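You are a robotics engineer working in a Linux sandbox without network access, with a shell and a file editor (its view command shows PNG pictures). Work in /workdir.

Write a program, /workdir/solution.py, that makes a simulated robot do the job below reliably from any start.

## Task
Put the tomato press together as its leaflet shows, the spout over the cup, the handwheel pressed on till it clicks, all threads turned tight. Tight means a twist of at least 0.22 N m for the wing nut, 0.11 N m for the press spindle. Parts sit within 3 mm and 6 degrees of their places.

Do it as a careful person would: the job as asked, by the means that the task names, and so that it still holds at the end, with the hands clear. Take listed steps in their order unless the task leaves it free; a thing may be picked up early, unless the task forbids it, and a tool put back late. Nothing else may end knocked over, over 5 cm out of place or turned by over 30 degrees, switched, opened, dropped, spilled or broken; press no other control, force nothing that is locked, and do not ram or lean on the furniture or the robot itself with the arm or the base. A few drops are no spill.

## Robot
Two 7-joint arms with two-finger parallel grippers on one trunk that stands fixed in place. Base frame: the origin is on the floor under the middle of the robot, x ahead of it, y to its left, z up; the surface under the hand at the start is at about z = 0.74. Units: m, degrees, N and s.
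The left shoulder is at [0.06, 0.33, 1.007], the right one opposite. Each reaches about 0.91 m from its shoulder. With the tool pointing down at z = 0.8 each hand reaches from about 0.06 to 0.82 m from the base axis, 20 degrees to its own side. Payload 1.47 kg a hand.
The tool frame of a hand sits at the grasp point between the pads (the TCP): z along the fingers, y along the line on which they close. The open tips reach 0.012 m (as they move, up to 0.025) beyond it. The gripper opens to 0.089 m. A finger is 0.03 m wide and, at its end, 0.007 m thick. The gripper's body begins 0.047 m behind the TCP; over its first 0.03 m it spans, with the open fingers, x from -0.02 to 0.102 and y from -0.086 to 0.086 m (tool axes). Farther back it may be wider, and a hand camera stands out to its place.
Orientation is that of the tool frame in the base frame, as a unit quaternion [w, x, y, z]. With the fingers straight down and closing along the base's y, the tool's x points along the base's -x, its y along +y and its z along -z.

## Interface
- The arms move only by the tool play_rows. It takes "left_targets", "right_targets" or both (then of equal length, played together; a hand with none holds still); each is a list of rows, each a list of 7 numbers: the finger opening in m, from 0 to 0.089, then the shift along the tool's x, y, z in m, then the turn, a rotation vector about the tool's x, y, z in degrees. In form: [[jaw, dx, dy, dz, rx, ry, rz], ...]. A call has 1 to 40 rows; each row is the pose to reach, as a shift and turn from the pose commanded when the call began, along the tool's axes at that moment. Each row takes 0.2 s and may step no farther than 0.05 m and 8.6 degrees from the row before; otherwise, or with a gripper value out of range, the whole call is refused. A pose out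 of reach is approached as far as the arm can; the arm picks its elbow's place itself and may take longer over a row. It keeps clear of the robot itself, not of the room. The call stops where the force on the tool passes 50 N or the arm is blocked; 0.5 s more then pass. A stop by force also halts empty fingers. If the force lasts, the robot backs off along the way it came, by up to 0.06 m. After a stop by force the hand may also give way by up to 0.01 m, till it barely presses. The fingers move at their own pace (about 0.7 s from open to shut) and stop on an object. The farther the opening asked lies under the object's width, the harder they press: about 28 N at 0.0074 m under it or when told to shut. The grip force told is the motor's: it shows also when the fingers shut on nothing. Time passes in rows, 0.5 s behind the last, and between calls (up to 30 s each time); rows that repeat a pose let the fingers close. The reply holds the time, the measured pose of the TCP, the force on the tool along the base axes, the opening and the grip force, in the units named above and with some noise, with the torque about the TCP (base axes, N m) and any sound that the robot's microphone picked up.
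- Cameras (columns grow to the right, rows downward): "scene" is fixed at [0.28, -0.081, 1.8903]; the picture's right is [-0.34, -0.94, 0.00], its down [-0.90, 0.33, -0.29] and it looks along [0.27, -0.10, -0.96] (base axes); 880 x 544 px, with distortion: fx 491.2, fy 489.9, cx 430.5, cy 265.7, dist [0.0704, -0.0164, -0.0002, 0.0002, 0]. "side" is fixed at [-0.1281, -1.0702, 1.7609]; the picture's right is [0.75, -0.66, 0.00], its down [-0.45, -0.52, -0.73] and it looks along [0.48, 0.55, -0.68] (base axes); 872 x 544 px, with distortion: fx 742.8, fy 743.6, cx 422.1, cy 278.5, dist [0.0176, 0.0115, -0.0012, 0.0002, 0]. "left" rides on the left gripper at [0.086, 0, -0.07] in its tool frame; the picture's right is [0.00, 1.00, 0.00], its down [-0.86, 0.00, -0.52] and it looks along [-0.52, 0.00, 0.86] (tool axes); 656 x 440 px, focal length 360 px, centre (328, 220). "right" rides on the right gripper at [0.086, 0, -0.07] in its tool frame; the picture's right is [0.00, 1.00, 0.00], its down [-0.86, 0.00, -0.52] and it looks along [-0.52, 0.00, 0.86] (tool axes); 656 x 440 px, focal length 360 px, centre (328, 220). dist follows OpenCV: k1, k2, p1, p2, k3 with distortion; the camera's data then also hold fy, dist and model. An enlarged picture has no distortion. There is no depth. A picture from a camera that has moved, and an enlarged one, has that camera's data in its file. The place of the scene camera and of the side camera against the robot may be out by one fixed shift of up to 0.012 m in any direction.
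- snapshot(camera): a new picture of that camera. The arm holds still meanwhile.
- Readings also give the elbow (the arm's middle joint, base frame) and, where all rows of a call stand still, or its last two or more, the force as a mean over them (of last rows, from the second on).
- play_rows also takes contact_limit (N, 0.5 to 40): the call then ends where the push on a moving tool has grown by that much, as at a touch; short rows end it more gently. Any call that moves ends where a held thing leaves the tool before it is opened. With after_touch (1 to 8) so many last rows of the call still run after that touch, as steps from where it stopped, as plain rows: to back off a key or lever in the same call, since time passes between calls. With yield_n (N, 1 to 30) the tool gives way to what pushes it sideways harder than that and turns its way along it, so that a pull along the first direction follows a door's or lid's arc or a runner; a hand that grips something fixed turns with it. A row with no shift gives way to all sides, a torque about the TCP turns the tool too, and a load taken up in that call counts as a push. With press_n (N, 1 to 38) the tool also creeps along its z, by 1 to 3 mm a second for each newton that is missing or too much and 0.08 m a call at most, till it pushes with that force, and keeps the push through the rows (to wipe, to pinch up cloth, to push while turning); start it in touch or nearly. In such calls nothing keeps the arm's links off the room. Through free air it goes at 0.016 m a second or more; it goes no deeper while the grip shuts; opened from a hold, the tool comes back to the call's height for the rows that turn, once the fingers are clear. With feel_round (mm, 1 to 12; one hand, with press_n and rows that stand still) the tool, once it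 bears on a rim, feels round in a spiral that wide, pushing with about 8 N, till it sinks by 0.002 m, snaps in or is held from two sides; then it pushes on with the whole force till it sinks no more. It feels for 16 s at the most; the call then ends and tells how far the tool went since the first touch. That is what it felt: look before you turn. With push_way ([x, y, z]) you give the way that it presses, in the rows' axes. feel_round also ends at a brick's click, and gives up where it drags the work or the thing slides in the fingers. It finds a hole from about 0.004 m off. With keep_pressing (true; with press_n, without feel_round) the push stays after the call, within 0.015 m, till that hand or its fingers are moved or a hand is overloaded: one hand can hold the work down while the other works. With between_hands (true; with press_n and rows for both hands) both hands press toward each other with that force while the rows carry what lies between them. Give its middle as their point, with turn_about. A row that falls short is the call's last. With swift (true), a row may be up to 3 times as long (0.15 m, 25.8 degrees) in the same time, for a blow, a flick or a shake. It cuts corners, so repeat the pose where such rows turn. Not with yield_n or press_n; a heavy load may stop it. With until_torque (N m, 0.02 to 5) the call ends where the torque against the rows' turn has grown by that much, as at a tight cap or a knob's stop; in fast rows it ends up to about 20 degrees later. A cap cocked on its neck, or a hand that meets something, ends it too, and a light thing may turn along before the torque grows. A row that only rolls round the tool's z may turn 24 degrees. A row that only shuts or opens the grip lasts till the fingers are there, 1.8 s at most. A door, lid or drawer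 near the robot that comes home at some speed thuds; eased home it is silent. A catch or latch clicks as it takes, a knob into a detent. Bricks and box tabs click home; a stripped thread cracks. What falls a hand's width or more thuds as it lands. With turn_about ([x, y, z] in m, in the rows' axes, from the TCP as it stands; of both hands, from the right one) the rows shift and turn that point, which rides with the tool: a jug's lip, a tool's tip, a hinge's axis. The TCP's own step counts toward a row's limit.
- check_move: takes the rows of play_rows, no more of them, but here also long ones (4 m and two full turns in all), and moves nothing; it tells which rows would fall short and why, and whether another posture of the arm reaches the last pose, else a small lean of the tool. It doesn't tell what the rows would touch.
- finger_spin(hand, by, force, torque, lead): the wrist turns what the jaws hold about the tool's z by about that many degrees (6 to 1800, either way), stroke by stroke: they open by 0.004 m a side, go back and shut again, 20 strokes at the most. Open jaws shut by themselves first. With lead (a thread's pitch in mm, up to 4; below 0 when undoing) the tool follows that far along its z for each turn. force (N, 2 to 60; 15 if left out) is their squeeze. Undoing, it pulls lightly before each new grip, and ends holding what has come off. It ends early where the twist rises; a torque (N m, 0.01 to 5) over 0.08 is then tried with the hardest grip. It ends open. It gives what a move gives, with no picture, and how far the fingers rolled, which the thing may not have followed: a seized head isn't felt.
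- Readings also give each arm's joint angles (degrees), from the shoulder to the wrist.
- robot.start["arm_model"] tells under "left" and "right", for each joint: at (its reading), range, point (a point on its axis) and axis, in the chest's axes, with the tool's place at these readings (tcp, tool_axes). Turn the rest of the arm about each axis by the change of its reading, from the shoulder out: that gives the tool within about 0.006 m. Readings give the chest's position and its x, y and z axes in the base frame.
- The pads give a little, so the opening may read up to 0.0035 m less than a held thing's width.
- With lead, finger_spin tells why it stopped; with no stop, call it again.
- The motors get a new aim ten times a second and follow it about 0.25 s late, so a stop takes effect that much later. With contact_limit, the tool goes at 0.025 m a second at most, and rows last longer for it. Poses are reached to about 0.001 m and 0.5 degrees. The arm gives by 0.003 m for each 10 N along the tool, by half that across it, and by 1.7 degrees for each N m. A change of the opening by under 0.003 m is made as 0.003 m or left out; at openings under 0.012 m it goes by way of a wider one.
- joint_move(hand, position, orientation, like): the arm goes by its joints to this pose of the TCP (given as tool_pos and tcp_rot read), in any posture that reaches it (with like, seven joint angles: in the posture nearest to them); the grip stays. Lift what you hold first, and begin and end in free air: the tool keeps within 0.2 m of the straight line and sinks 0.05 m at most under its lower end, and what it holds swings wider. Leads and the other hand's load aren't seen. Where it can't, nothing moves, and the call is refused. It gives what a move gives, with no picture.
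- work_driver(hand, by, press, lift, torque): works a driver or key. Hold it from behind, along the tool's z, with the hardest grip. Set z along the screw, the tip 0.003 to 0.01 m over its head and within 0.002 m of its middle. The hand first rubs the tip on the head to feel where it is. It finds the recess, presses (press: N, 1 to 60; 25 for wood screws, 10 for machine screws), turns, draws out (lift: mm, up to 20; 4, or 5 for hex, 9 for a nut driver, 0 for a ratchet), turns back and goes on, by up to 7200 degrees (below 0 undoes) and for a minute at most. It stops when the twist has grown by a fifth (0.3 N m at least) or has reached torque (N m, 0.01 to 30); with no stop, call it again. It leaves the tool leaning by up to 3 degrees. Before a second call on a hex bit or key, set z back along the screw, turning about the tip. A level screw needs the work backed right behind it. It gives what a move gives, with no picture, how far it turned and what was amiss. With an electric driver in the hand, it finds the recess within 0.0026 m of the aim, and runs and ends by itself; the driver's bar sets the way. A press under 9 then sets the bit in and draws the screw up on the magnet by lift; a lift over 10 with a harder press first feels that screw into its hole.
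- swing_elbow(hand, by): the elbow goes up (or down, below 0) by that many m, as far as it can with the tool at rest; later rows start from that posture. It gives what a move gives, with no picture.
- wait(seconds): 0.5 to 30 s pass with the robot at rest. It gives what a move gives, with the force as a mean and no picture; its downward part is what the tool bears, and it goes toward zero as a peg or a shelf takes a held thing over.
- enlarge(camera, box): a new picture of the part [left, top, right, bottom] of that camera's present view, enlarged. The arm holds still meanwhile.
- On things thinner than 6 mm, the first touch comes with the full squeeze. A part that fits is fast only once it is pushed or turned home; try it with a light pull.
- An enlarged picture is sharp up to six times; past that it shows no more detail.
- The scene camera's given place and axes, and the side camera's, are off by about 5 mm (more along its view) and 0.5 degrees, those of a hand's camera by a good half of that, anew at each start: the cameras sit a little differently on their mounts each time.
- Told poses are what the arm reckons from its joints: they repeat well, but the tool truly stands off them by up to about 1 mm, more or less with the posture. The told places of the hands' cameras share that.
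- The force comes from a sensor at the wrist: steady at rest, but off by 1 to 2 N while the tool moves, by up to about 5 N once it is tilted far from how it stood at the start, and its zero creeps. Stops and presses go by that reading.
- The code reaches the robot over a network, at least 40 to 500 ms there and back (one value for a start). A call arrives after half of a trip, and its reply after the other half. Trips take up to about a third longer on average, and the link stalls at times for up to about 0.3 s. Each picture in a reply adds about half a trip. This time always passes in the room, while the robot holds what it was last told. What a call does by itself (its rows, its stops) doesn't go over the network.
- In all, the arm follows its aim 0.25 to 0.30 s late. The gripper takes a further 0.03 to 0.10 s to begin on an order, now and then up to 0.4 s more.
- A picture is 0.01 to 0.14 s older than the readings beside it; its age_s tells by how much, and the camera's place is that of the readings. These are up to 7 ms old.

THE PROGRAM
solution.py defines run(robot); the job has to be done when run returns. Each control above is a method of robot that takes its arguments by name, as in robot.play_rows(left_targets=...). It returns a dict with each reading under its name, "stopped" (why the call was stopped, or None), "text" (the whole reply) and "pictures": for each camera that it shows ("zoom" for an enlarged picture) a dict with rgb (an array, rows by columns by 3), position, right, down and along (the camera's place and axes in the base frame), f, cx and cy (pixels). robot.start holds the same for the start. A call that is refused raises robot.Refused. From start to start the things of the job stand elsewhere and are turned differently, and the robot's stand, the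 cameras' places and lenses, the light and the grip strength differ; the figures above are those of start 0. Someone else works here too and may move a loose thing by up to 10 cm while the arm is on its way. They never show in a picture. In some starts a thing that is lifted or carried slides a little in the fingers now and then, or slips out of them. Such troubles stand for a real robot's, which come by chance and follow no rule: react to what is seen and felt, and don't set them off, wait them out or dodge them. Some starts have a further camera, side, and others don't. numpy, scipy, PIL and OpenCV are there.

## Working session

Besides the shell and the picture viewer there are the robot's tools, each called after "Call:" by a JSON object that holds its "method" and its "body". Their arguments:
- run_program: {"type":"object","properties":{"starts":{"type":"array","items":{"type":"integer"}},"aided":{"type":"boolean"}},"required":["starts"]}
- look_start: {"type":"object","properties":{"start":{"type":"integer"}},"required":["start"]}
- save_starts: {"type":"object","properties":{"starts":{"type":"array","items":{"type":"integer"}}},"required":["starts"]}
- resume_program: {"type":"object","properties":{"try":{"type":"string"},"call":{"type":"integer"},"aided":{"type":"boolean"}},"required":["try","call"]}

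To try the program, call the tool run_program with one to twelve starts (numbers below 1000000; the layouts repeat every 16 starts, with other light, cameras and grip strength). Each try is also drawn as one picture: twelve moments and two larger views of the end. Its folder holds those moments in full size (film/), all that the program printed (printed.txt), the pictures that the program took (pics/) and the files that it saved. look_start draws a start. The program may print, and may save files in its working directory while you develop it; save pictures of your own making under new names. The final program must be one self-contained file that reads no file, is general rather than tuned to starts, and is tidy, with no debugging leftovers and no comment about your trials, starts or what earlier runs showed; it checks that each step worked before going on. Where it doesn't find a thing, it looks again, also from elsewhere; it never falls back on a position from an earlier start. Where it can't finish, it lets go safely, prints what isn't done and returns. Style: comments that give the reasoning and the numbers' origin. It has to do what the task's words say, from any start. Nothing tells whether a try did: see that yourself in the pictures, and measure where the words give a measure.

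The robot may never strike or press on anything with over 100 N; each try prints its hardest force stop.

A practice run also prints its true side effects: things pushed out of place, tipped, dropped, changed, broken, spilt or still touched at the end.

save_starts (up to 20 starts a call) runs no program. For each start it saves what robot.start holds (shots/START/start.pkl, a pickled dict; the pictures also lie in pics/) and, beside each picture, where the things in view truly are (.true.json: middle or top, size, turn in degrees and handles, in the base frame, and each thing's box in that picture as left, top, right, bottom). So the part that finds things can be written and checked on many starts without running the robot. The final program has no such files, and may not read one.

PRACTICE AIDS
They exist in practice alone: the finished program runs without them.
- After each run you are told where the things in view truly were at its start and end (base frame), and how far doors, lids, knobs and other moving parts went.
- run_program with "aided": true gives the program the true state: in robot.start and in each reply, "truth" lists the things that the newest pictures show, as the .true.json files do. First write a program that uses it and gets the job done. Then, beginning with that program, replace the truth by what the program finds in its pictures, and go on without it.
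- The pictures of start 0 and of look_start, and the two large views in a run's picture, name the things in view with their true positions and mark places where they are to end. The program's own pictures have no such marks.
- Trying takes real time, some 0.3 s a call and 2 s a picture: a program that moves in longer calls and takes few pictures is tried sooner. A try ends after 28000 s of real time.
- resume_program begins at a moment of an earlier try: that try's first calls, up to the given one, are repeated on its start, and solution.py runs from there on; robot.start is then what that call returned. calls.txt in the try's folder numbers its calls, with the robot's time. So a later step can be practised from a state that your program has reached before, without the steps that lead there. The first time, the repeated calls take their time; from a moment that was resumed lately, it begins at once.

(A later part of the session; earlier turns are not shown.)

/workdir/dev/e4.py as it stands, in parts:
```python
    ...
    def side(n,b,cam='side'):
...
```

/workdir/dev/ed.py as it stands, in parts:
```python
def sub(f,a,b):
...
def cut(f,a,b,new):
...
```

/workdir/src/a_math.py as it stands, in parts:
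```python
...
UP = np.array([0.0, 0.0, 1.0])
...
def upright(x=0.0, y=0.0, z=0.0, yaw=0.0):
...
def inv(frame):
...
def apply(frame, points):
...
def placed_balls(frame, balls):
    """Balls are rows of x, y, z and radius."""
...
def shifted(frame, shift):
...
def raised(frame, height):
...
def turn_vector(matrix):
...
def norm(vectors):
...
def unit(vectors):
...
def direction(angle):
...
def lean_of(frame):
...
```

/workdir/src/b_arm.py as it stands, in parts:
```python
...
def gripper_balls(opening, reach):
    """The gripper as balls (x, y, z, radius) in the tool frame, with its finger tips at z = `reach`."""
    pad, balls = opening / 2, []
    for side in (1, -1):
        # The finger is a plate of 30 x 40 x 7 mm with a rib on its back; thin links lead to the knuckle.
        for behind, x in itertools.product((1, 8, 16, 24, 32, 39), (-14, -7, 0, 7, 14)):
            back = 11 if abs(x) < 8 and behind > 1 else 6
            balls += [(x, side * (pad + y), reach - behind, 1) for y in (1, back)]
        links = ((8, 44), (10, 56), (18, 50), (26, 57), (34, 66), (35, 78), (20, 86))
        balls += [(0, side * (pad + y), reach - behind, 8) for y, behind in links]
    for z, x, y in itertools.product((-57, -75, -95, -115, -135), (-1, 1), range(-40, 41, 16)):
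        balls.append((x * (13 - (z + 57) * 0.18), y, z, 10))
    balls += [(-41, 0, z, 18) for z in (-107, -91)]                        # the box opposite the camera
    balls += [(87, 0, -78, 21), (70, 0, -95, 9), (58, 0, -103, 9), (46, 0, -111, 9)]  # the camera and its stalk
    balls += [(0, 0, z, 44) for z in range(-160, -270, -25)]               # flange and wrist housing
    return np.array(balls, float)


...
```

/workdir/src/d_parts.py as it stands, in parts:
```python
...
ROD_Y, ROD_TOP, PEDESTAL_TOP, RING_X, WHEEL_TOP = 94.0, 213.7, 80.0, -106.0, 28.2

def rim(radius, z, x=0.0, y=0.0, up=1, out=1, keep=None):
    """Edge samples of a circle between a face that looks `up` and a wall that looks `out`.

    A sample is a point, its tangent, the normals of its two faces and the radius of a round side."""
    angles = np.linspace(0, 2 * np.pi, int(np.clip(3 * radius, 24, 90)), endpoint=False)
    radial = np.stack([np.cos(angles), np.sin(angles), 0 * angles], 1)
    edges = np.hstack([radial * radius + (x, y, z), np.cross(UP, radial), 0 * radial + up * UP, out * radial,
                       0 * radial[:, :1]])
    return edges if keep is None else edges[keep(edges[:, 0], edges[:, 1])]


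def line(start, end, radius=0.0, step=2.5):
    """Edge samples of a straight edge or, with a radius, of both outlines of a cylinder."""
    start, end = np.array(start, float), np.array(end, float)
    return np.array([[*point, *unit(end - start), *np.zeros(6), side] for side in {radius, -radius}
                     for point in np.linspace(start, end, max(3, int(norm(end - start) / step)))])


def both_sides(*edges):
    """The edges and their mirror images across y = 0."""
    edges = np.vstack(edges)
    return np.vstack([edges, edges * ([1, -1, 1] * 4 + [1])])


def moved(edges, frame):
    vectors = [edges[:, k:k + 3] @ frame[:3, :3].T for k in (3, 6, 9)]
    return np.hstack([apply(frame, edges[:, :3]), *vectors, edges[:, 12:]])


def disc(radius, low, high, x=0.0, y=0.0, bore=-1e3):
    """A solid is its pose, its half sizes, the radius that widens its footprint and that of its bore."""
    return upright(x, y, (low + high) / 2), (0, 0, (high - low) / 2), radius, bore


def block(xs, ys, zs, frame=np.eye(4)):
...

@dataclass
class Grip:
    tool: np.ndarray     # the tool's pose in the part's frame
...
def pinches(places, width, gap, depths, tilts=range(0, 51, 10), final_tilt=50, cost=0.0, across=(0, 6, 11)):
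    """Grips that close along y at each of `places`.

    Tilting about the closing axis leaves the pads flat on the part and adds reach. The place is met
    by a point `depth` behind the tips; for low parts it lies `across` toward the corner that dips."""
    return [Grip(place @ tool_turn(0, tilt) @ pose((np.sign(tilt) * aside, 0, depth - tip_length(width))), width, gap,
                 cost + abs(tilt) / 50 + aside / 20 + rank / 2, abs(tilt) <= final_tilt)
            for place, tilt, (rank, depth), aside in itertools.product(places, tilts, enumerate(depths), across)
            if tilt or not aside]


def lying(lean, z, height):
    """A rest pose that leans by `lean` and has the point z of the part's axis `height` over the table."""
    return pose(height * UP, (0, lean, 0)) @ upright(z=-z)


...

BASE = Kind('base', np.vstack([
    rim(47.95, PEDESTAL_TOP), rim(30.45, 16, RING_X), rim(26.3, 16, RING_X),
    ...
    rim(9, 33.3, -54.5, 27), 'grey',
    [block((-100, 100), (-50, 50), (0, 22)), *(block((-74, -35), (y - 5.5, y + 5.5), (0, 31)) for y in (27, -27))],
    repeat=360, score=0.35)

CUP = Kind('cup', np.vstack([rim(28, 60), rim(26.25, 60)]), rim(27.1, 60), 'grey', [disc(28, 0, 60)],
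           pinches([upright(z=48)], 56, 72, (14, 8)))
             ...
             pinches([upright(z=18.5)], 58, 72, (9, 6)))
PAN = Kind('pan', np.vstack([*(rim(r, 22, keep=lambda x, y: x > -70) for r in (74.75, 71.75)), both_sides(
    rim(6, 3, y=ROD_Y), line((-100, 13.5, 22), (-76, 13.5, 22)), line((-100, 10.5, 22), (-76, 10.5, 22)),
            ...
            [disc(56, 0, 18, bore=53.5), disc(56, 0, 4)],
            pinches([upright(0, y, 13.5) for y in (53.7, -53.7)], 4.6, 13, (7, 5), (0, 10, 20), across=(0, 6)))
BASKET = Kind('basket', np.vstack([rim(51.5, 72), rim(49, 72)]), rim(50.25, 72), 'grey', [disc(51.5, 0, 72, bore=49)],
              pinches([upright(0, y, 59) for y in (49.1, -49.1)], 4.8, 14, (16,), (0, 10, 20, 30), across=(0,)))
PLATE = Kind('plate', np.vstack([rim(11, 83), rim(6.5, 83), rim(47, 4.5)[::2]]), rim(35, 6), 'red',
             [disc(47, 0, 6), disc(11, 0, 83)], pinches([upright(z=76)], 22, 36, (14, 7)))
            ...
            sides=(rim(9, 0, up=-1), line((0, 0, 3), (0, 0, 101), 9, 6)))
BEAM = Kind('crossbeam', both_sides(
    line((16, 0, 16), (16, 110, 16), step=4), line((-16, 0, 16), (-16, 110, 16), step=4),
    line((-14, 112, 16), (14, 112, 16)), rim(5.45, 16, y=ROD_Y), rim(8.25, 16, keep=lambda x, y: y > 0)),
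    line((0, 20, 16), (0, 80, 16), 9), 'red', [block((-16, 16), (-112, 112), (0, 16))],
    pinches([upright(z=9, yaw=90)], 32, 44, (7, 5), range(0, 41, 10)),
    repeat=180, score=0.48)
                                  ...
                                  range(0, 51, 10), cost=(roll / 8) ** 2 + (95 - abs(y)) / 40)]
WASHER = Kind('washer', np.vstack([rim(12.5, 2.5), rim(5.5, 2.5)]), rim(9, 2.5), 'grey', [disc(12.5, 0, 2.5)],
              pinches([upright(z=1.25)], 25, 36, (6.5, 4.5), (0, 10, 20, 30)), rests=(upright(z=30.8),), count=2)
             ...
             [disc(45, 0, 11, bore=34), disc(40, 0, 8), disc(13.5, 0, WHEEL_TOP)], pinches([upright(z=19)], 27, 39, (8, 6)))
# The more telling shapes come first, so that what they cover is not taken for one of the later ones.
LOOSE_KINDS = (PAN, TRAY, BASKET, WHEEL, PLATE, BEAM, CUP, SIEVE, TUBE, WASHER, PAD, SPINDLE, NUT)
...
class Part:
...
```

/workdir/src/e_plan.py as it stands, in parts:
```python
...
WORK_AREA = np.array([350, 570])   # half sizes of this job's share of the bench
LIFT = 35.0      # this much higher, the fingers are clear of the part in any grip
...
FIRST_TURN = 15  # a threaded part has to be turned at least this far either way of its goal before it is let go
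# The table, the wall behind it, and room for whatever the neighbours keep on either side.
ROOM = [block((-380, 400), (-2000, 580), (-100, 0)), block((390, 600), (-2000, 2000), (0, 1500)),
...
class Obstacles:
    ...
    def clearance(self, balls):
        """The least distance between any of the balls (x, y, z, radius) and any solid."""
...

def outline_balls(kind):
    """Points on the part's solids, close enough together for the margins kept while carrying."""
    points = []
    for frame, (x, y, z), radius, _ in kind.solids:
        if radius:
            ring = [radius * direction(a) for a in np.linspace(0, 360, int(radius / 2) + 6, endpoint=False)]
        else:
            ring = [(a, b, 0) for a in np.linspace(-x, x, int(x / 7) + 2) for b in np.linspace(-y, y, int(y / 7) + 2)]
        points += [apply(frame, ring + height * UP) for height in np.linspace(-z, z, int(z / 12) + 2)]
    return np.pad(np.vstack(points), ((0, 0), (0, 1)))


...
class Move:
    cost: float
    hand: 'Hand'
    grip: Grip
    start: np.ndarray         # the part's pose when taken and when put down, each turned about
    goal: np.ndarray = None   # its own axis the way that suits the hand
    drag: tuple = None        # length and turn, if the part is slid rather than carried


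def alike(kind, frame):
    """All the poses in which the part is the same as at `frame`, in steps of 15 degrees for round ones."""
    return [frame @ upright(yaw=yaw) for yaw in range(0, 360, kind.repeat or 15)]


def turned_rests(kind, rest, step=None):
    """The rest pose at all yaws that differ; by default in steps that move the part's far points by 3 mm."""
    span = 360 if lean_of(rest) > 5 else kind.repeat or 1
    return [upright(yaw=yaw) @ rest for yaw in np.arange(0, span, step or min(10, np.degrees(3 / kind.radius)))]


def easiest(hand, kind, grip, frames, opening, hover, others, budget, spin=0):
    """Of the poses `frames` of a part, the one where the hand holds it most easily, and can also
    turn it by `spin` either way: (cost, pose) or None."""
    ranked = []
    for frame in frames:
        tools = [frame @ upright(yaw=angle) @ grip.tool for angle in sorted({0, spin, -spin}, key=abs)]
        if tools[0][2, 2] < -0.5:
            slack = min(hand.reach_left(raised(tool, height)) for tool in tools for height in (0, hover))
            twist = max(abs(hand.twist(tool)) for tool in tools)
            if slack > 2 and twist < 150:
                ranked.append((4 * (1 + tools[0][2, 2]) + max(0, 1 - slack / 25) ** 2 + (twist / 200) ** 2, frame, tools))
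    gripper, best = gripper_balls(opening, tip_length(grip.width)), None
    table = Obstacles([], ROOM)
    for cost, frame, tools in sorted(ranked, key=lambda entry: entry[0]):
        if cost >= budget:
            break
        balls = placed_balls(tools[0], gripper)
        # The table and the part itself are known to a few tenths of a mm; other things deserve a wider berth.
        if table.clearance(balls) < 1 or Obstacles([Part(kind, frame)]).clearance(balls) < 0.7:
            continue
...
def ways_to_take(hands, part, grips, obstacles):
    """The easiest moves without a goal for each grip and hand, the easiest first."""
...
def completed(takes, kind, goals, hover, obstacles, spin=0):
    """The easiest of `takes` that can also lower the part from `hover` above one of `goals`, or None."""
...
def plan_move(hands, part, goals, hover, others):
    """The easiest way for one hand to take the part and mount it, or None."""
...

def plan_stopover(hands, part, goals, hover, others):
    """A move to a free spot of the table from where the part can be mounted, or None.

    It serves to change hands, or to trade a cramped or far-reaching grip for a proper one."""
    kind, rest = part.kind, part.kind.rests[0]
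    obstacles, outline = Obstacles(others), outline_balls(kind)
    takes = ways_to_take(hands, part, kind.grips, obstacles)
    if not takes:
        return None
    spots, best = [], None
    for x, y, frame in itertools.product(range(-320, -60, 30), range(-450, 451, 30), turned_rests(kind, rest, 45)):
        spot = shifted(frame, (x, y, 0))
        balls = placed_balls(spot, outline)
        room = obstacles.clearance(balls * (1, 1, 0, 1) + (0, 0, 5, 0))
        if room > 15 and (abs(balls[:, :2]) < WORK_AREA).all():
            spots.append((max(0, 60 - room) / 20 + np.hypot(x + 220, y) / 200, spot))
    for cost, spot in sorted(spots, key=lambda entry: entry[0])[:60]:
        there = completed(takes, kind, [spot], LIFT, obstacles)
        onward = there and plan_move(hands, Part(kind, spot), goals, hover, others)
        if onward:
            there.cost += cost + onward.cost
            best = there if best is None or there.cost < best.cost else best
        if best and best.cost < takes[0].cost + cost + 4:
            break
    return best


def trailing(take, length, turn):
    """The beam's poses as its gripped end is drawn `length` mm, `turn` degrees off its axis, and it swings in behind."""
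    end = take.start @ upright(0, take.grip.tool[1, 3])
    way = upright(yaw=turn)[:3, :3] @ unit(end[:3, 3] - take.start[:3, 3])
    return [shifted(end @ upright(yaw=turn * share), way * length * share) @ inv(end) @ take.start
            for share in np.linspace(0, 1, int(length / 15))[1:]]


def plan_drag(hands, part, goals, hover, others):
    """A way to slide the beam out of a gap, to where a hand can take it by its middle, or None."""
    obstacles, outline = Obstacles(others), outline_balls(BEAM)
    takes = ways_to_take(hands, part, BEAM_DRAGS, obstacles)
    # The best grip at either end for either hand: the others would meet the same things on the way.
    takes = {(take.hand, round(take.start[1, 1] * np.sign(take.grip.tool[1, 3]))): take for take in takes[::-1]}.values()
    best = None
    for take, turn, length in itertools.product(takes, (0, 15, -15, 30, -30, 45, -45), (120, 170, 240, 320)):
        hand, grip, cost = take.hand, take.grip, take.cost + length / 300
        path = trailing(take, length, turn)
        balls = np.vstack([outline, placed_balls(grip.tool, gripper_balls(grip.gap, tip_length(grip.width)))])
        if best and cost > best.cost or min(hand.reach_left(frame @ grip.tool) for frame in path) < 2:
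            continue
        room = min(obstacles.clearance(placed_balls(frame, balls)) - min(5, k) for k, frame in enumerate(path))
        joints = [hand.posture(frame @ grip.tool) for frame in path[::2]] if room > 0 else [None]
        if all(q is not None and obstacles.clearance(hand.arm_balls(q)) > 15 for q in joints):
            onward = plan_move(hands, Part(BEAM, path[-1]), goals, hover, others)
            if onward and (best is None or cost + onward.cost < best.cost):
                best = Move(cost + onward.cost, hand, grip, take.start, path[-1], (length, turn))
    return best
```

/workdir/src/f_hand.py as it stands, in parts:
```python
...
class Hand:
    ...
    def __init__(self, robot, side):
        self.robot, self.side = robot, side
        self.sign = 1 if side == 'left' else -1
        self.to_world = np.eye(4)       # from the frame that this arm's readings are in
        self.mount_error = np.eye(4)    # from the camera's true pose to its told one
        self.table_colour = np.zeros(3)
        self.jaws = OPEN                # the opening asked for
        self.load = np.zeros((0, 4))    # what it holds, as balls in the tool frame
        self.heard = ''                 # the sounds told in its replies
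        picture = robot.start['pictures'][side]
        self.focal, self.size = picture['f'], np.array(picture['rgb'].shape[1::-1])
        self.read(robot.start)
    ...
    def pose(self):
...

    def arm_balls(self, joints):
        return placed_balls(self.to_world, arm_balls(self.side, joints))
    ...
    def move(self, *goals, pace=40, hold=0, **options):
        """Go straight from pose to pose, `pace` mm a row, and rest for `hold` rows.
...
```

View /workdir/pics/m.png

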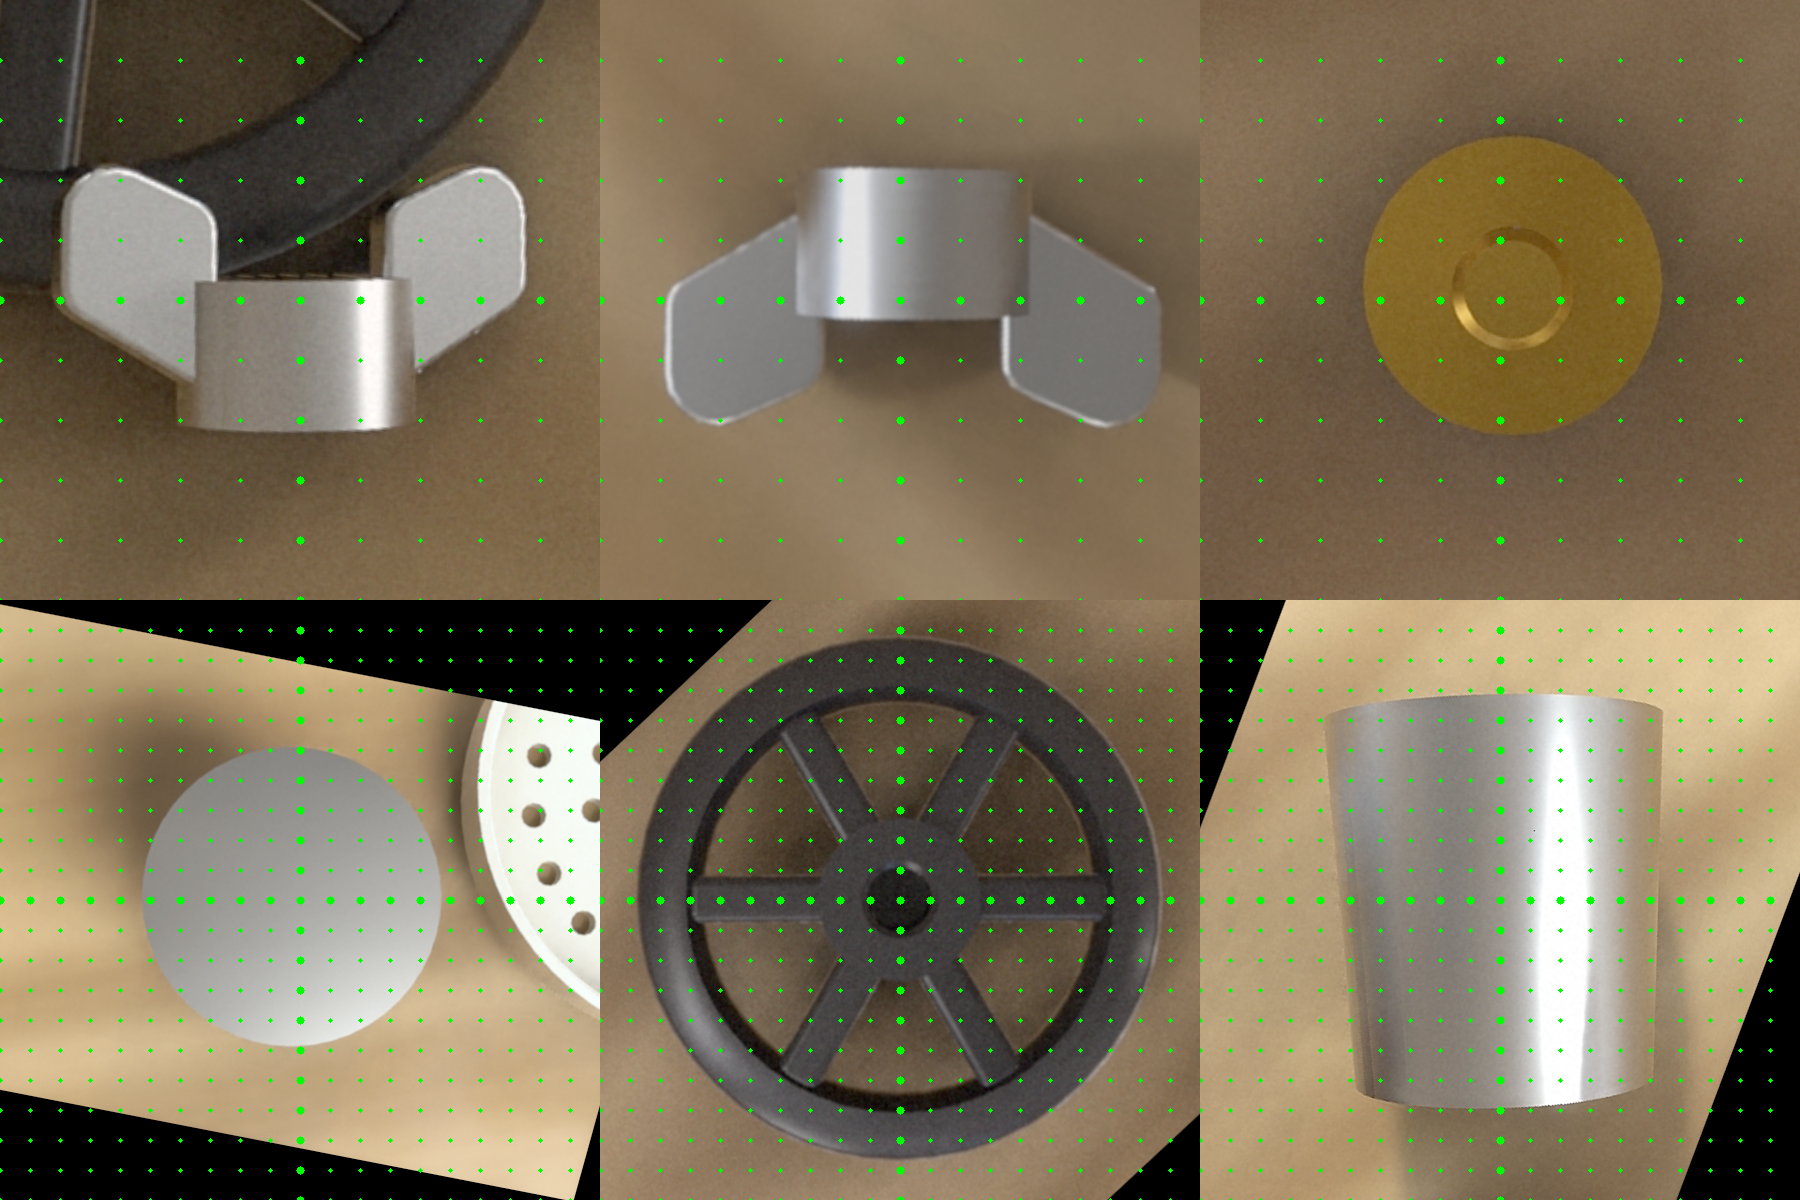

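```bash
cd /workdir; cp -r src dev/src_025; cat dev/ed.py; cat > dev/p.py <<'EOF'
from ed import *
sub('b_arm', """        links = ((8, 44), (10, 56), (18, 50), (26, 57), (34, 66), (35, 78), (20, 86))
        balls += [(0, side * (pad + y), reach - behind, 8) for y, behind in links]
""", """        balls += [(0, side * (pad + y), reach - behind, 8) for y, behind in ((8, 44), (10, 56), (18, 50))]
        balls += [(x, side * (pad + y), reach - behind, 9.5) for y, behind in ((26, 57), (34, 66), (35, 78), (20, 86))
                  for x in (-5, 5)]
""")
cut('d_parts', 'def rim(', 'def both_sides', '''def rim(radius, z, x=0.0, y=0.0, up=1, out=1, keep=None):
    """Edge samples of a circle between a face that looks `up` and a wall that looks `out`, or is hidden.

    A sample is a point, its tangent, the normals of its two faces and the radius of a round side."""
    angles = np.linspace(0, 2 * np.pi, int(np.clip(3 * radius, 24, 90)), endpoint=False)
    radial = np.stack([np.cos(angles), np.sin(angles), 0 * angles], 1)
    face = 0 * radial + up * UP
    edges = np.hstack([radial * radius + (x, y, z), np.cross(UP, radial), face, radial if out else face, 0 * radial[:, :1]])
    return edges if keep is None else edges[keep(edges[:, 0], edges[:, 1])]


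def line(start, end, step=2.5, faces=(0,) * 6):
    """Edge samples of a straight edge; without the normals of its faces it shows from all sides."""
    start, end = np.array(start, float), np.array(end, float)
    return np.array([[*point, *unit(end - start), *faces, 0]
                     for point in np.linspace(start, end, max(3, int(norm(end - start) / step)))])


def barrel(low, high, radii, step=2.5):
    """Edge samples of both outlines of a cylinder about the z axis, or with two radii of a slender cone."""
    edges = line(low * UP, high * UP, step)
    edges[:, 12] = np.linspace(*np.broadcast_to(radii, 2), len(edges))
    return np.vstack([edges, edges * ([1] * 12 + [-1])])


def wings(*corners):
    """Edge samples of a wing nut's two wings, 3.6 mm thick, from the corners (x, z) of one of them."""
    sides = [line((a[0], 1.8, a[1]), (b[0], 1.8, b[1]), 1.5, (0, 1, 0, b[1] - a[1], 0, a[0] - b[0]))
             for a, b in zip(corners, corners[1:])]
    return both_sides(*sides, *(moved(side, upright(yaw=180)) for side in sides))


''')
sub('d_parts', "cost + abs(tilt) / 50 + aside / 20 + rank / 2", "cost + abs(tilt) / 50 + abs(aside) / 20 + rank / 2")
cut('d_parts', 'def lying(', "BASE = Kind(", '''def outline_of(solids):
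    """Points on the solids, as balls, close enough together for the margins kept while carrying."""
    points = []
    for frame, (x, y, z), radius, _ in solids:
        if radius:
            ring = [radius * direction(a) for a in np.linspace(0, 360, int(radius / 2) + 6, endpoint=False)]
        else:
            ring = [(a, b, 0) for a in np.linspace(-x, x, int(x / 7) + 2) for b in np.linspace(-y, y, int(y / 7) + 2)]
        points += [apply(frame, ring + height * UP) for height in np.linspace(-z, z, int(z / 12) + 2)]
    return np.pad(np.vstack(points), ((0, 0), (0, 1)))


@dataclass(eq=False)
class Kind:
    name: str
    edges: np.ndarray
    face: np.ndarray                 # samples on faces that look up, to check the colour
    paint: str
    solids: list
    grips: list = field(default_factory=list)
    repeat: int = 0                  # it looks the same after this turn about its axis; 0 for a round part
    score: float = 0.5               # least correlation to count as found; look-alikes stay below
    count: int = 1
    shelf: float = 0.0               # the height at which it is laid out
    rests: tuple = (0,)              # leans at which it may be set down, the usual one first,
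    falls: tuple = ()                # and others that it may fall into, flat or propped on an edge
    sides: tuple = ()                # more edges, which tell little while the part stands upright

    def __post_init__(self):
        self.all_edges, self.outline = np.vstack([self.edges, *self.sides]), outline_of(self.solids)
        self.middle = (self.all_edges[:, 2].min() + self.all_edges[:, 2].max()) / 2 * UP
        self.radius = norm(self.all_edges[:, :3] - self.middle).max()
        self.usual = self.lying(self.rests[0], self.shelf)

    def edges_at(self, frame):
        return self.all_edges if lean_of(frame) > 20 else self.edges

    def foot(self, frame):
        """The middle of its lowest points."""
        points = apply(frame, self.outline[:, :3])
        return points[points[:, 2] < points[:, 2].min() + 0.3].mean(0)

    def lying(self, lean, height=0.0, spin=90):
        """Its pose when it leans by this much on a top of that height, with its middle over the origin."""
        if not lean:
            return upright(z=height)
        frame = pose(turn=(0, lean, 0)) @ upright(yaw=spin if self.repeat else 0) @ pose(-self.middle)
        return raised(frame, height - self.foot(frame)[2])

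    def lies(self, heights):
        """All the ways it may lie on tops of these heights. A nut on its side may have a wing on the table."""
        return [self.lying(lean, height, spin) for lean in (*self.rests, *self.falls) for height in heights
                for spin in ((90, 68, 112) if self.repeat and lean == 90 else (90,))]


''')
sub('d_parts', """    [block((-100, 100), (-50, 50), (0, 22)), *(block((-74, -35), (y - 5.5, y + 5.5), (0, 31)) for y in (27, -27))],
""", """    [block((-100, 100), (-50, 50), (0, 21.5)), *(block((-74, -35), (y - 4, y + 4), (0, 30.8)) for y in (27, -27)),
     *(disc(4.5, 27, 48, x, 28) for x in (15.5, 72.5))],
""")
cut('d_parts', "CUP = Kind(", "PAN = Kind(", '''# A part that has fallen over is taken with the hand tilted one way and stood up with it tilted the other way.
RIGHTING = (-40, -50, -60)
CUP = Kind('cup', np.vstack([rim(28, 60), rim(26.25, 60, out=0)]), rim(27.1, 60), 'grey',
           [disc(28, 40, 60, bore=26), disc(27, 20, 40, bore=25), disc(25.5, 0, 20)],
           pinches([upright(z=48)], 56, 72, (14, 8))
           + pinches([upright(z=38)], 54, 70, (16,), (*RIGHTING, -120, -130, -140), 60, across=(0,)),
           rests=(0, 87), falls=(10, 75, 100, 180), sides=(rim(24.9, 0, up=-1), barrel(4, 56, (25.1, 27.8), 3)))
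SIEVE = Kind('sieve', np.vstack([rim(29, 21), rim(22, 21)]), rim(25.5, 21), 'grey', [disc(29, 16, 21), disc(24, 0, 16)],
             pinches([upright(z=18.5)], 58, 72, (9, 6)), falls=(12, 25))
''')
sub('d_parts', "(0, 10, 20), across=(0, 6)))", "(0, 10, 20), across=(0, 6)), falls=(6, 12))")
sub('d_parts', "(0, 10, 20, 30), across=(0,)))\nPLATE", "(0, 10, 20, 30), across=(0,)),\n              falls=(6, 12))\nPLATE")
cut('d_parts', "PLATE = Kind(", "BEAM = Kind(", '''PLATE = Kind('plate', np.vstack([rim(11, 83), rim(6.5, 83, out=0), rim(47, 4.5)[::2]]), rim(35, 6), 'red',
             [disc(47, 0, 6), disc(11, 0, 83)], pinches([upright(z=76)], 22, 36, (14, 7))
             + pinches([upright(z=62)], 22, 36, (12, 8), (-50, -60), -1, across=(0, -6)),
             falls=(9, 17, 105, 115), sides=(rim(47, 0.5, up=-1, out=0)[::2], barrel(35, 80, 11, 4)))
PAD = Kind('pad', np.vstack([rim(12, 17.5, out=0), rim(13, 7, up=-1), barrel(8, 16, 13, 1.5)]), rim(5, 15), 'yellow',
           [disc(13, 7, 17.5), disc(4, 0, 7)], pinches([upright(z=12)], 26, 38, (7, 5), range(-60, 51, 10), 60)
           + pinches([upright(z=11)], 26, 36, (5, 3.5), (-120,), across=(-11, -9)),
           score=0.4, rests=(0, 38, 105), falls=(20, 65, 90, 160, 180), sides=(rim(13, 16.5), rim(4, 0, up=-1, out=0)))
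TUBE = Kind('tube', np.vstack([rim(9, 104), rim(6.5, 104, out=0)]), rim(7.7, 104), 'grey', [disc(9, 0, 104)],
            pinches([upright(z=94)], 18, 30, (14,), across=(0,))
            + pinches([upright(z=z) for z in (80, 55)], 18, 28, (8, 5), RIGHTING, 60, across=(-9.5,)),
            score=0.62, count=2, shelf=21.5, rests=(0, 90), falls=(13, 26, 68, 75, 82),
            sides=(rim(9, 0, up=-1), rim(6.5, 0, up=-1, out=0), barrel(3, 101, 9, 4)))
''')
sub('d_parts', "line((0, 20, 16), (0, 80, 16), 9), 'red'", "line((0, 20, 16), (0, 80, 16)), 'red'")
cut('d_parts', "WASHER = Kind(", "# The more telling", '''# Off its bar in the rack, a washer can only be pinched with the very tips.
WASHER = Kind('washer', np.vstack([rim(12.5, 2.5), rim(5.5, 2.5)]), rim(9, 2.5), 'grey', [disc(12.5, 0, 2.5)],
              pinches([upright(z=1.25)], 25, 36, (6.5, 4.5), (0, 10, 20, 30))
              + pinches([upright(x, 0, 1.25) for x in (0, 7, -7)], 25, 31, (0,), (0,), cost=2.0),
              count=2, shelf=30.8, falls=(25,))
NUT = Kind('wing nut', np.vstack([*(rim(r, 11.7, keep=lambda x, y: abs(y) > 2.4) for r in (10, 6.25)), both_sides(
    *(line((12 * s, 1.8, 21), (19 * s, 1.8, 21), 1.2, (0, 0, 1) * 2) for s in (1, -1)))]), rim(8.1, 11.7), 'grey',
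    [disc(10, 0, 11.7), block((-15, 15), (-2, 2), (6, 10)), block((-21, 21), (-2, 2), (10, 22))],
    pinches([upright(z=8)], 20, 32, (6, 4), final_tilt=30)
    + pinches([upright(z=8, yaw=a) for a in (20, -20, 40, -40)], 20, 40, (6, 4), final_tilt=-1, cost=1.0)
    + pinches([upright(z=14, yaw=a) for a in (90, 70, 110)], 41, 52, (5, 3), (-30, -45, -60, -70), -1, 1.0, (-6, -11)),
    repeat=180, score=0.45, count=2, rests=(0, 20, 38), falls=(90, 128),
    sides=(rim(9.9, 0, up=-1), barrel(0.5, 11, 9.9, 1.5), wings((10, 3.7), (20.8, 10.2), (20.8, 18)),
           wings((15.5, 21.5), (7.5, 17.7), (7.5, 12))))
SPINDLE = Kind('spindle', np.vstack([
    rim(15, 56), rim(15, 44, up=-1), rim(4.5, 69), rim(6.5, 0, up=-1), barrel(45, 55, 15, 1.5), barrel(58, 67, 5.5, 1.5),
    barrel(2, 42, 7.5)]), line((0, 0, 5), (0, 0, 60)), 'grey', [disc(7.2, 0, 44), disc(15, 44, 56), disc(5.5, 56, 69)],
    pinches([upright(z=50)], 30, 44, (9, 6), range(-80, 81, 10), 50), score=0.31, rests=(80,), falls=(50, 65, 100, 120))
WHEEL = Kind('handwheel', np.vstack([*(rim(39.5, 5.5) + np.eye(13)[12] * side for side in (5.5, -5.5)),
                                     rim(13.5, 25), rim(10.5, WHEEL_TOP, out=0)]), rim(39.5, 11), 'grey',
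             [disc(45, 0, 11, bore=34), disc(40, 0, 8), disc(13.5, 0, WHEEL_TOP)], pinches([upright(z=19)], 27, 39, (8, 6)),
             falls=(9, 17))
''')
# planning
cut('e_plan', 'def outline_balls', '@dataclass\nclass Move', '')
sub('e_plan', """    drag: tuple = None        # length and turn, if the part is slid rather than carried
""", """    drag: tuple = None        # length and turn, if the part is slid rather than carried
    aside: bool = False       # it only goes to another place on the table
""")
sub('e_plan', """    return [frame @ upright(yaw=yaw) for yaw in range(0, 360, kind.repeat or 15)]
""", """    ends = [frame, frame @ pose(2 * kind.middle, (0, 180, 0))] if kind is TUBE else [frame]
    return [end @ upright(yaw=yaw) for end in ends for yaw in range(0, 360, kind.repeat or 15)]
""")
sub('e_plan', "span = 360 if lean_of(rest) > 5 else", "span = 360 if 3 < lean_of(rest) < 177 else")
sub('e_plan', "if tools[0][2, 2] < -0.5:", "if lean_of(tools[0]) > 117:")
sub('e_plan', """                ranked.append((4 * (1 + tools[0][2, 2]) + max(0, 1 - slack / 25) ** 2 + (twist / 200) ** 2, frame, tools))
""", """                cost = 4 * (1 + tools[0][2, 2]) + max(0, 1 - slack / 25) ** 2 + (twist / 200) ** 2
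                ranked.append((cost + EASY * hand.mishaps_at(tools[0]), frame, tools))
""")
sub('e_plan', "# The table, the wall behind", "EASY = 6.0       # a plan of this cost, from tilt, stretch and tight room, is good enough not to look for a detour\n# The table, the wall behind")
cut('e_plan', 'def plan_stopover', 'def trailing', '''def free_spots(kind, rest, obstacles):
    """Places on the table between the robot and the press for a part lying like this: (cost, pose), the best first."""
    spots = []
    for x, y, frame in itertools.product(range(-320, -60, 30), range(-450, 451, 30), turned_rests(kind, rest, 45)):
        spot = shifted(frame, (x, y, 0))
        balls = placed_balls(spot, kind.outline)
        room = obstacles.clearance(balls * (1, 1, 0, 1) + (0, 0, 5, 0))
        if room > 15 and (abs(balls[:, :2]) < WORK_AREA).all():
            spots.append((max(0, 60 - room) / 20 + np.hypot(x + 220, y) / 200, spot))
    return sorted(spots, key=lambda entry: entry[0])


def plan_stopover(hands, part, goals, hover, others):
    """A move to a free spot of the table from where the part can be mounted, or None.

    It serves to change hands, to trade a cramped or far-reaching grip for a proper one, or to stand a
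    fallen part up. One that lies upside down takes two such moves."""
    kind, obstacles, best = part.kind, Obstacles(others), None
    takes = ways_to_take(hands, part, kind.grips, obstacles)
    for lean in kind.rests if takes else ():
        for cost, spot in free_spots(kind, kind.lying(lean), obstacles)[:60]:
            there = completed(takes, kind, [spot], LIFT, obstacles)
            onward = there and plan_move(hands, Part(kind, spot), goals, hover, others)
            if there and (onward or lean < lean_of(part.pose) - 45):
                there.cost, there.aside = there.cost + cost + (onward.cost if onward else EASY), True
                best = there if best is None or there.cost < best.cost else best
            if best and best.cost < takes[0].cost + cost + EASY + 3 * (lean_of(part.pose) > 45):
                break
        if best:
            return best
    return None


''')
sub('e_plan', "obstacles, outline = Obstacles(others), outline_balls(BEAM)", "obstacles = Obstacles(others)")
sub('e_plan', "np.vstack([outline, placed_balls(grip.tool", "np.vstack([BEAM.outline, placed_balls(grip.tool")
sub('e_plan', "path[-1], (length, turn))\n    return best\n", '''path[-1], (length, turn), True)
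    return best


def plan_next(hands, part, goals, hover, others):
    """The next move with this part: straight to its place, or aside first if that is easier. None if there is neither."""
    moves = []
    for planner in (plan_move, plan_drag, plan_stopover) if part.kind is BEAM else (plan_move, plan_stopover):
        if all(move.cost > EASY and not move.aside for move in moves):
            moves += filter(None, [planner(hands, part, goals, hover, others)])
    return min(moves, key=lambda move: move.cost + 2 * move.aside, default=None)
''')
sub('f_hand', """        picture = robot.start['pictures'][side]
""", """        self.mishaps = []               # poses at which a grip or a fit has failed
        picture = robot.start['pictures'][side]
""")
sub('f_hand', """    def arm_balls(self, joints):""", """    def mishaps_at(self, tool):
        changes = [inv(mishap) @ tool for mishap in self.mishaps]
        return sum(norm(change[:3, 3]) < 20 and norm(turn_vector(change)) < 25 for change in changes)

    def arm_balls(self, joints):""")
EOF
cd dev; python3 p.py; grep -n 'outline_balls\|\.rests\|lying(' ../src/*.py *.py | grep -v '^p.py'
```

```text
def sub(f,a,b):
    f='/workdir/src/'+f+'.py'; s=open(f).read(); assert s.count(a)==1,(f,s.count(a),a); open(f,'w').write(s.replace(a,b))
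def cut(f,a,b,new):
    f='/workdir/src/'+f+'.py'; s=open(f).read(); i=s.index(a); j=s.index(b,i) if b else len(s); open(f,'w').write(s[:i]+new+s[j:])
../src/d_parts.py:113:        self.usual = self.lying(self.rests[0], self.shelf)
../src/d_parts.py:123:    def lying(self, lean, height=0.0, spin=90):
../src/d_parts.py:132:        return [self.lying(lean, height, spin) for lean in (*self.rests, *self.falls) for height in heights
../src/e_plan.py:143:    for lean in kind.rests if takes else ():
../src/e_plan.py:144:        for cost, spot in free_spots(kind, kind.lying(lean), obstacles)[:60]:
../src/g_find.py:147:            foot = max(2, apply(frame, outline_balls(kind)[:, :3])[:, 2].min() + 2)
../src/g_find.py:158:            for rest in kind.rests:
../src/g_find.py:216:                views, frames = hand.quarters(), [frame for rest in kind.rests for frame in turned_rests(kind, rest)]
../src/h_job.py:109:        hand.load = placed_balls(self.held, outline_balls(kind))
../src/h_job.py:128:        hand.load = placed_balls(self.held, outline_balls(kind))
t3.py:10:def lying(lean,centre_z,height): return shifted(pose(turn=(0,lean,0))@upright(z=-centre_z),height*UP)
t3.py:13:FR={k:[I] for k in EDGES}; FR.update(pan=turns(I,6),beam=turns(I,3,180),nut=turns(I,15,180),spindle=turns(lying(80,34.5,13),12),pad=[I]+turns(lying(49,8.75,11),30))
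t6.py:12:        k=K[n]; x,yy=c[:2]-B; F=upright(x,yy)@k.rests[0]
t6.py:16:        if k is SPINDLE: F=upright(x,yy,0,y-90)@upright(15)@k.rests[0]
t6.py:17:        if k is PAD and t: F=upright(x,yy,0,-113)@k.rests[1]
t7.py:5:p=[p for p in P if p.kind is BEAM][0]; oth=[q for q in P if q is not p]; O=Obstacles(oth); outline=outline_balls(BEAM)
```

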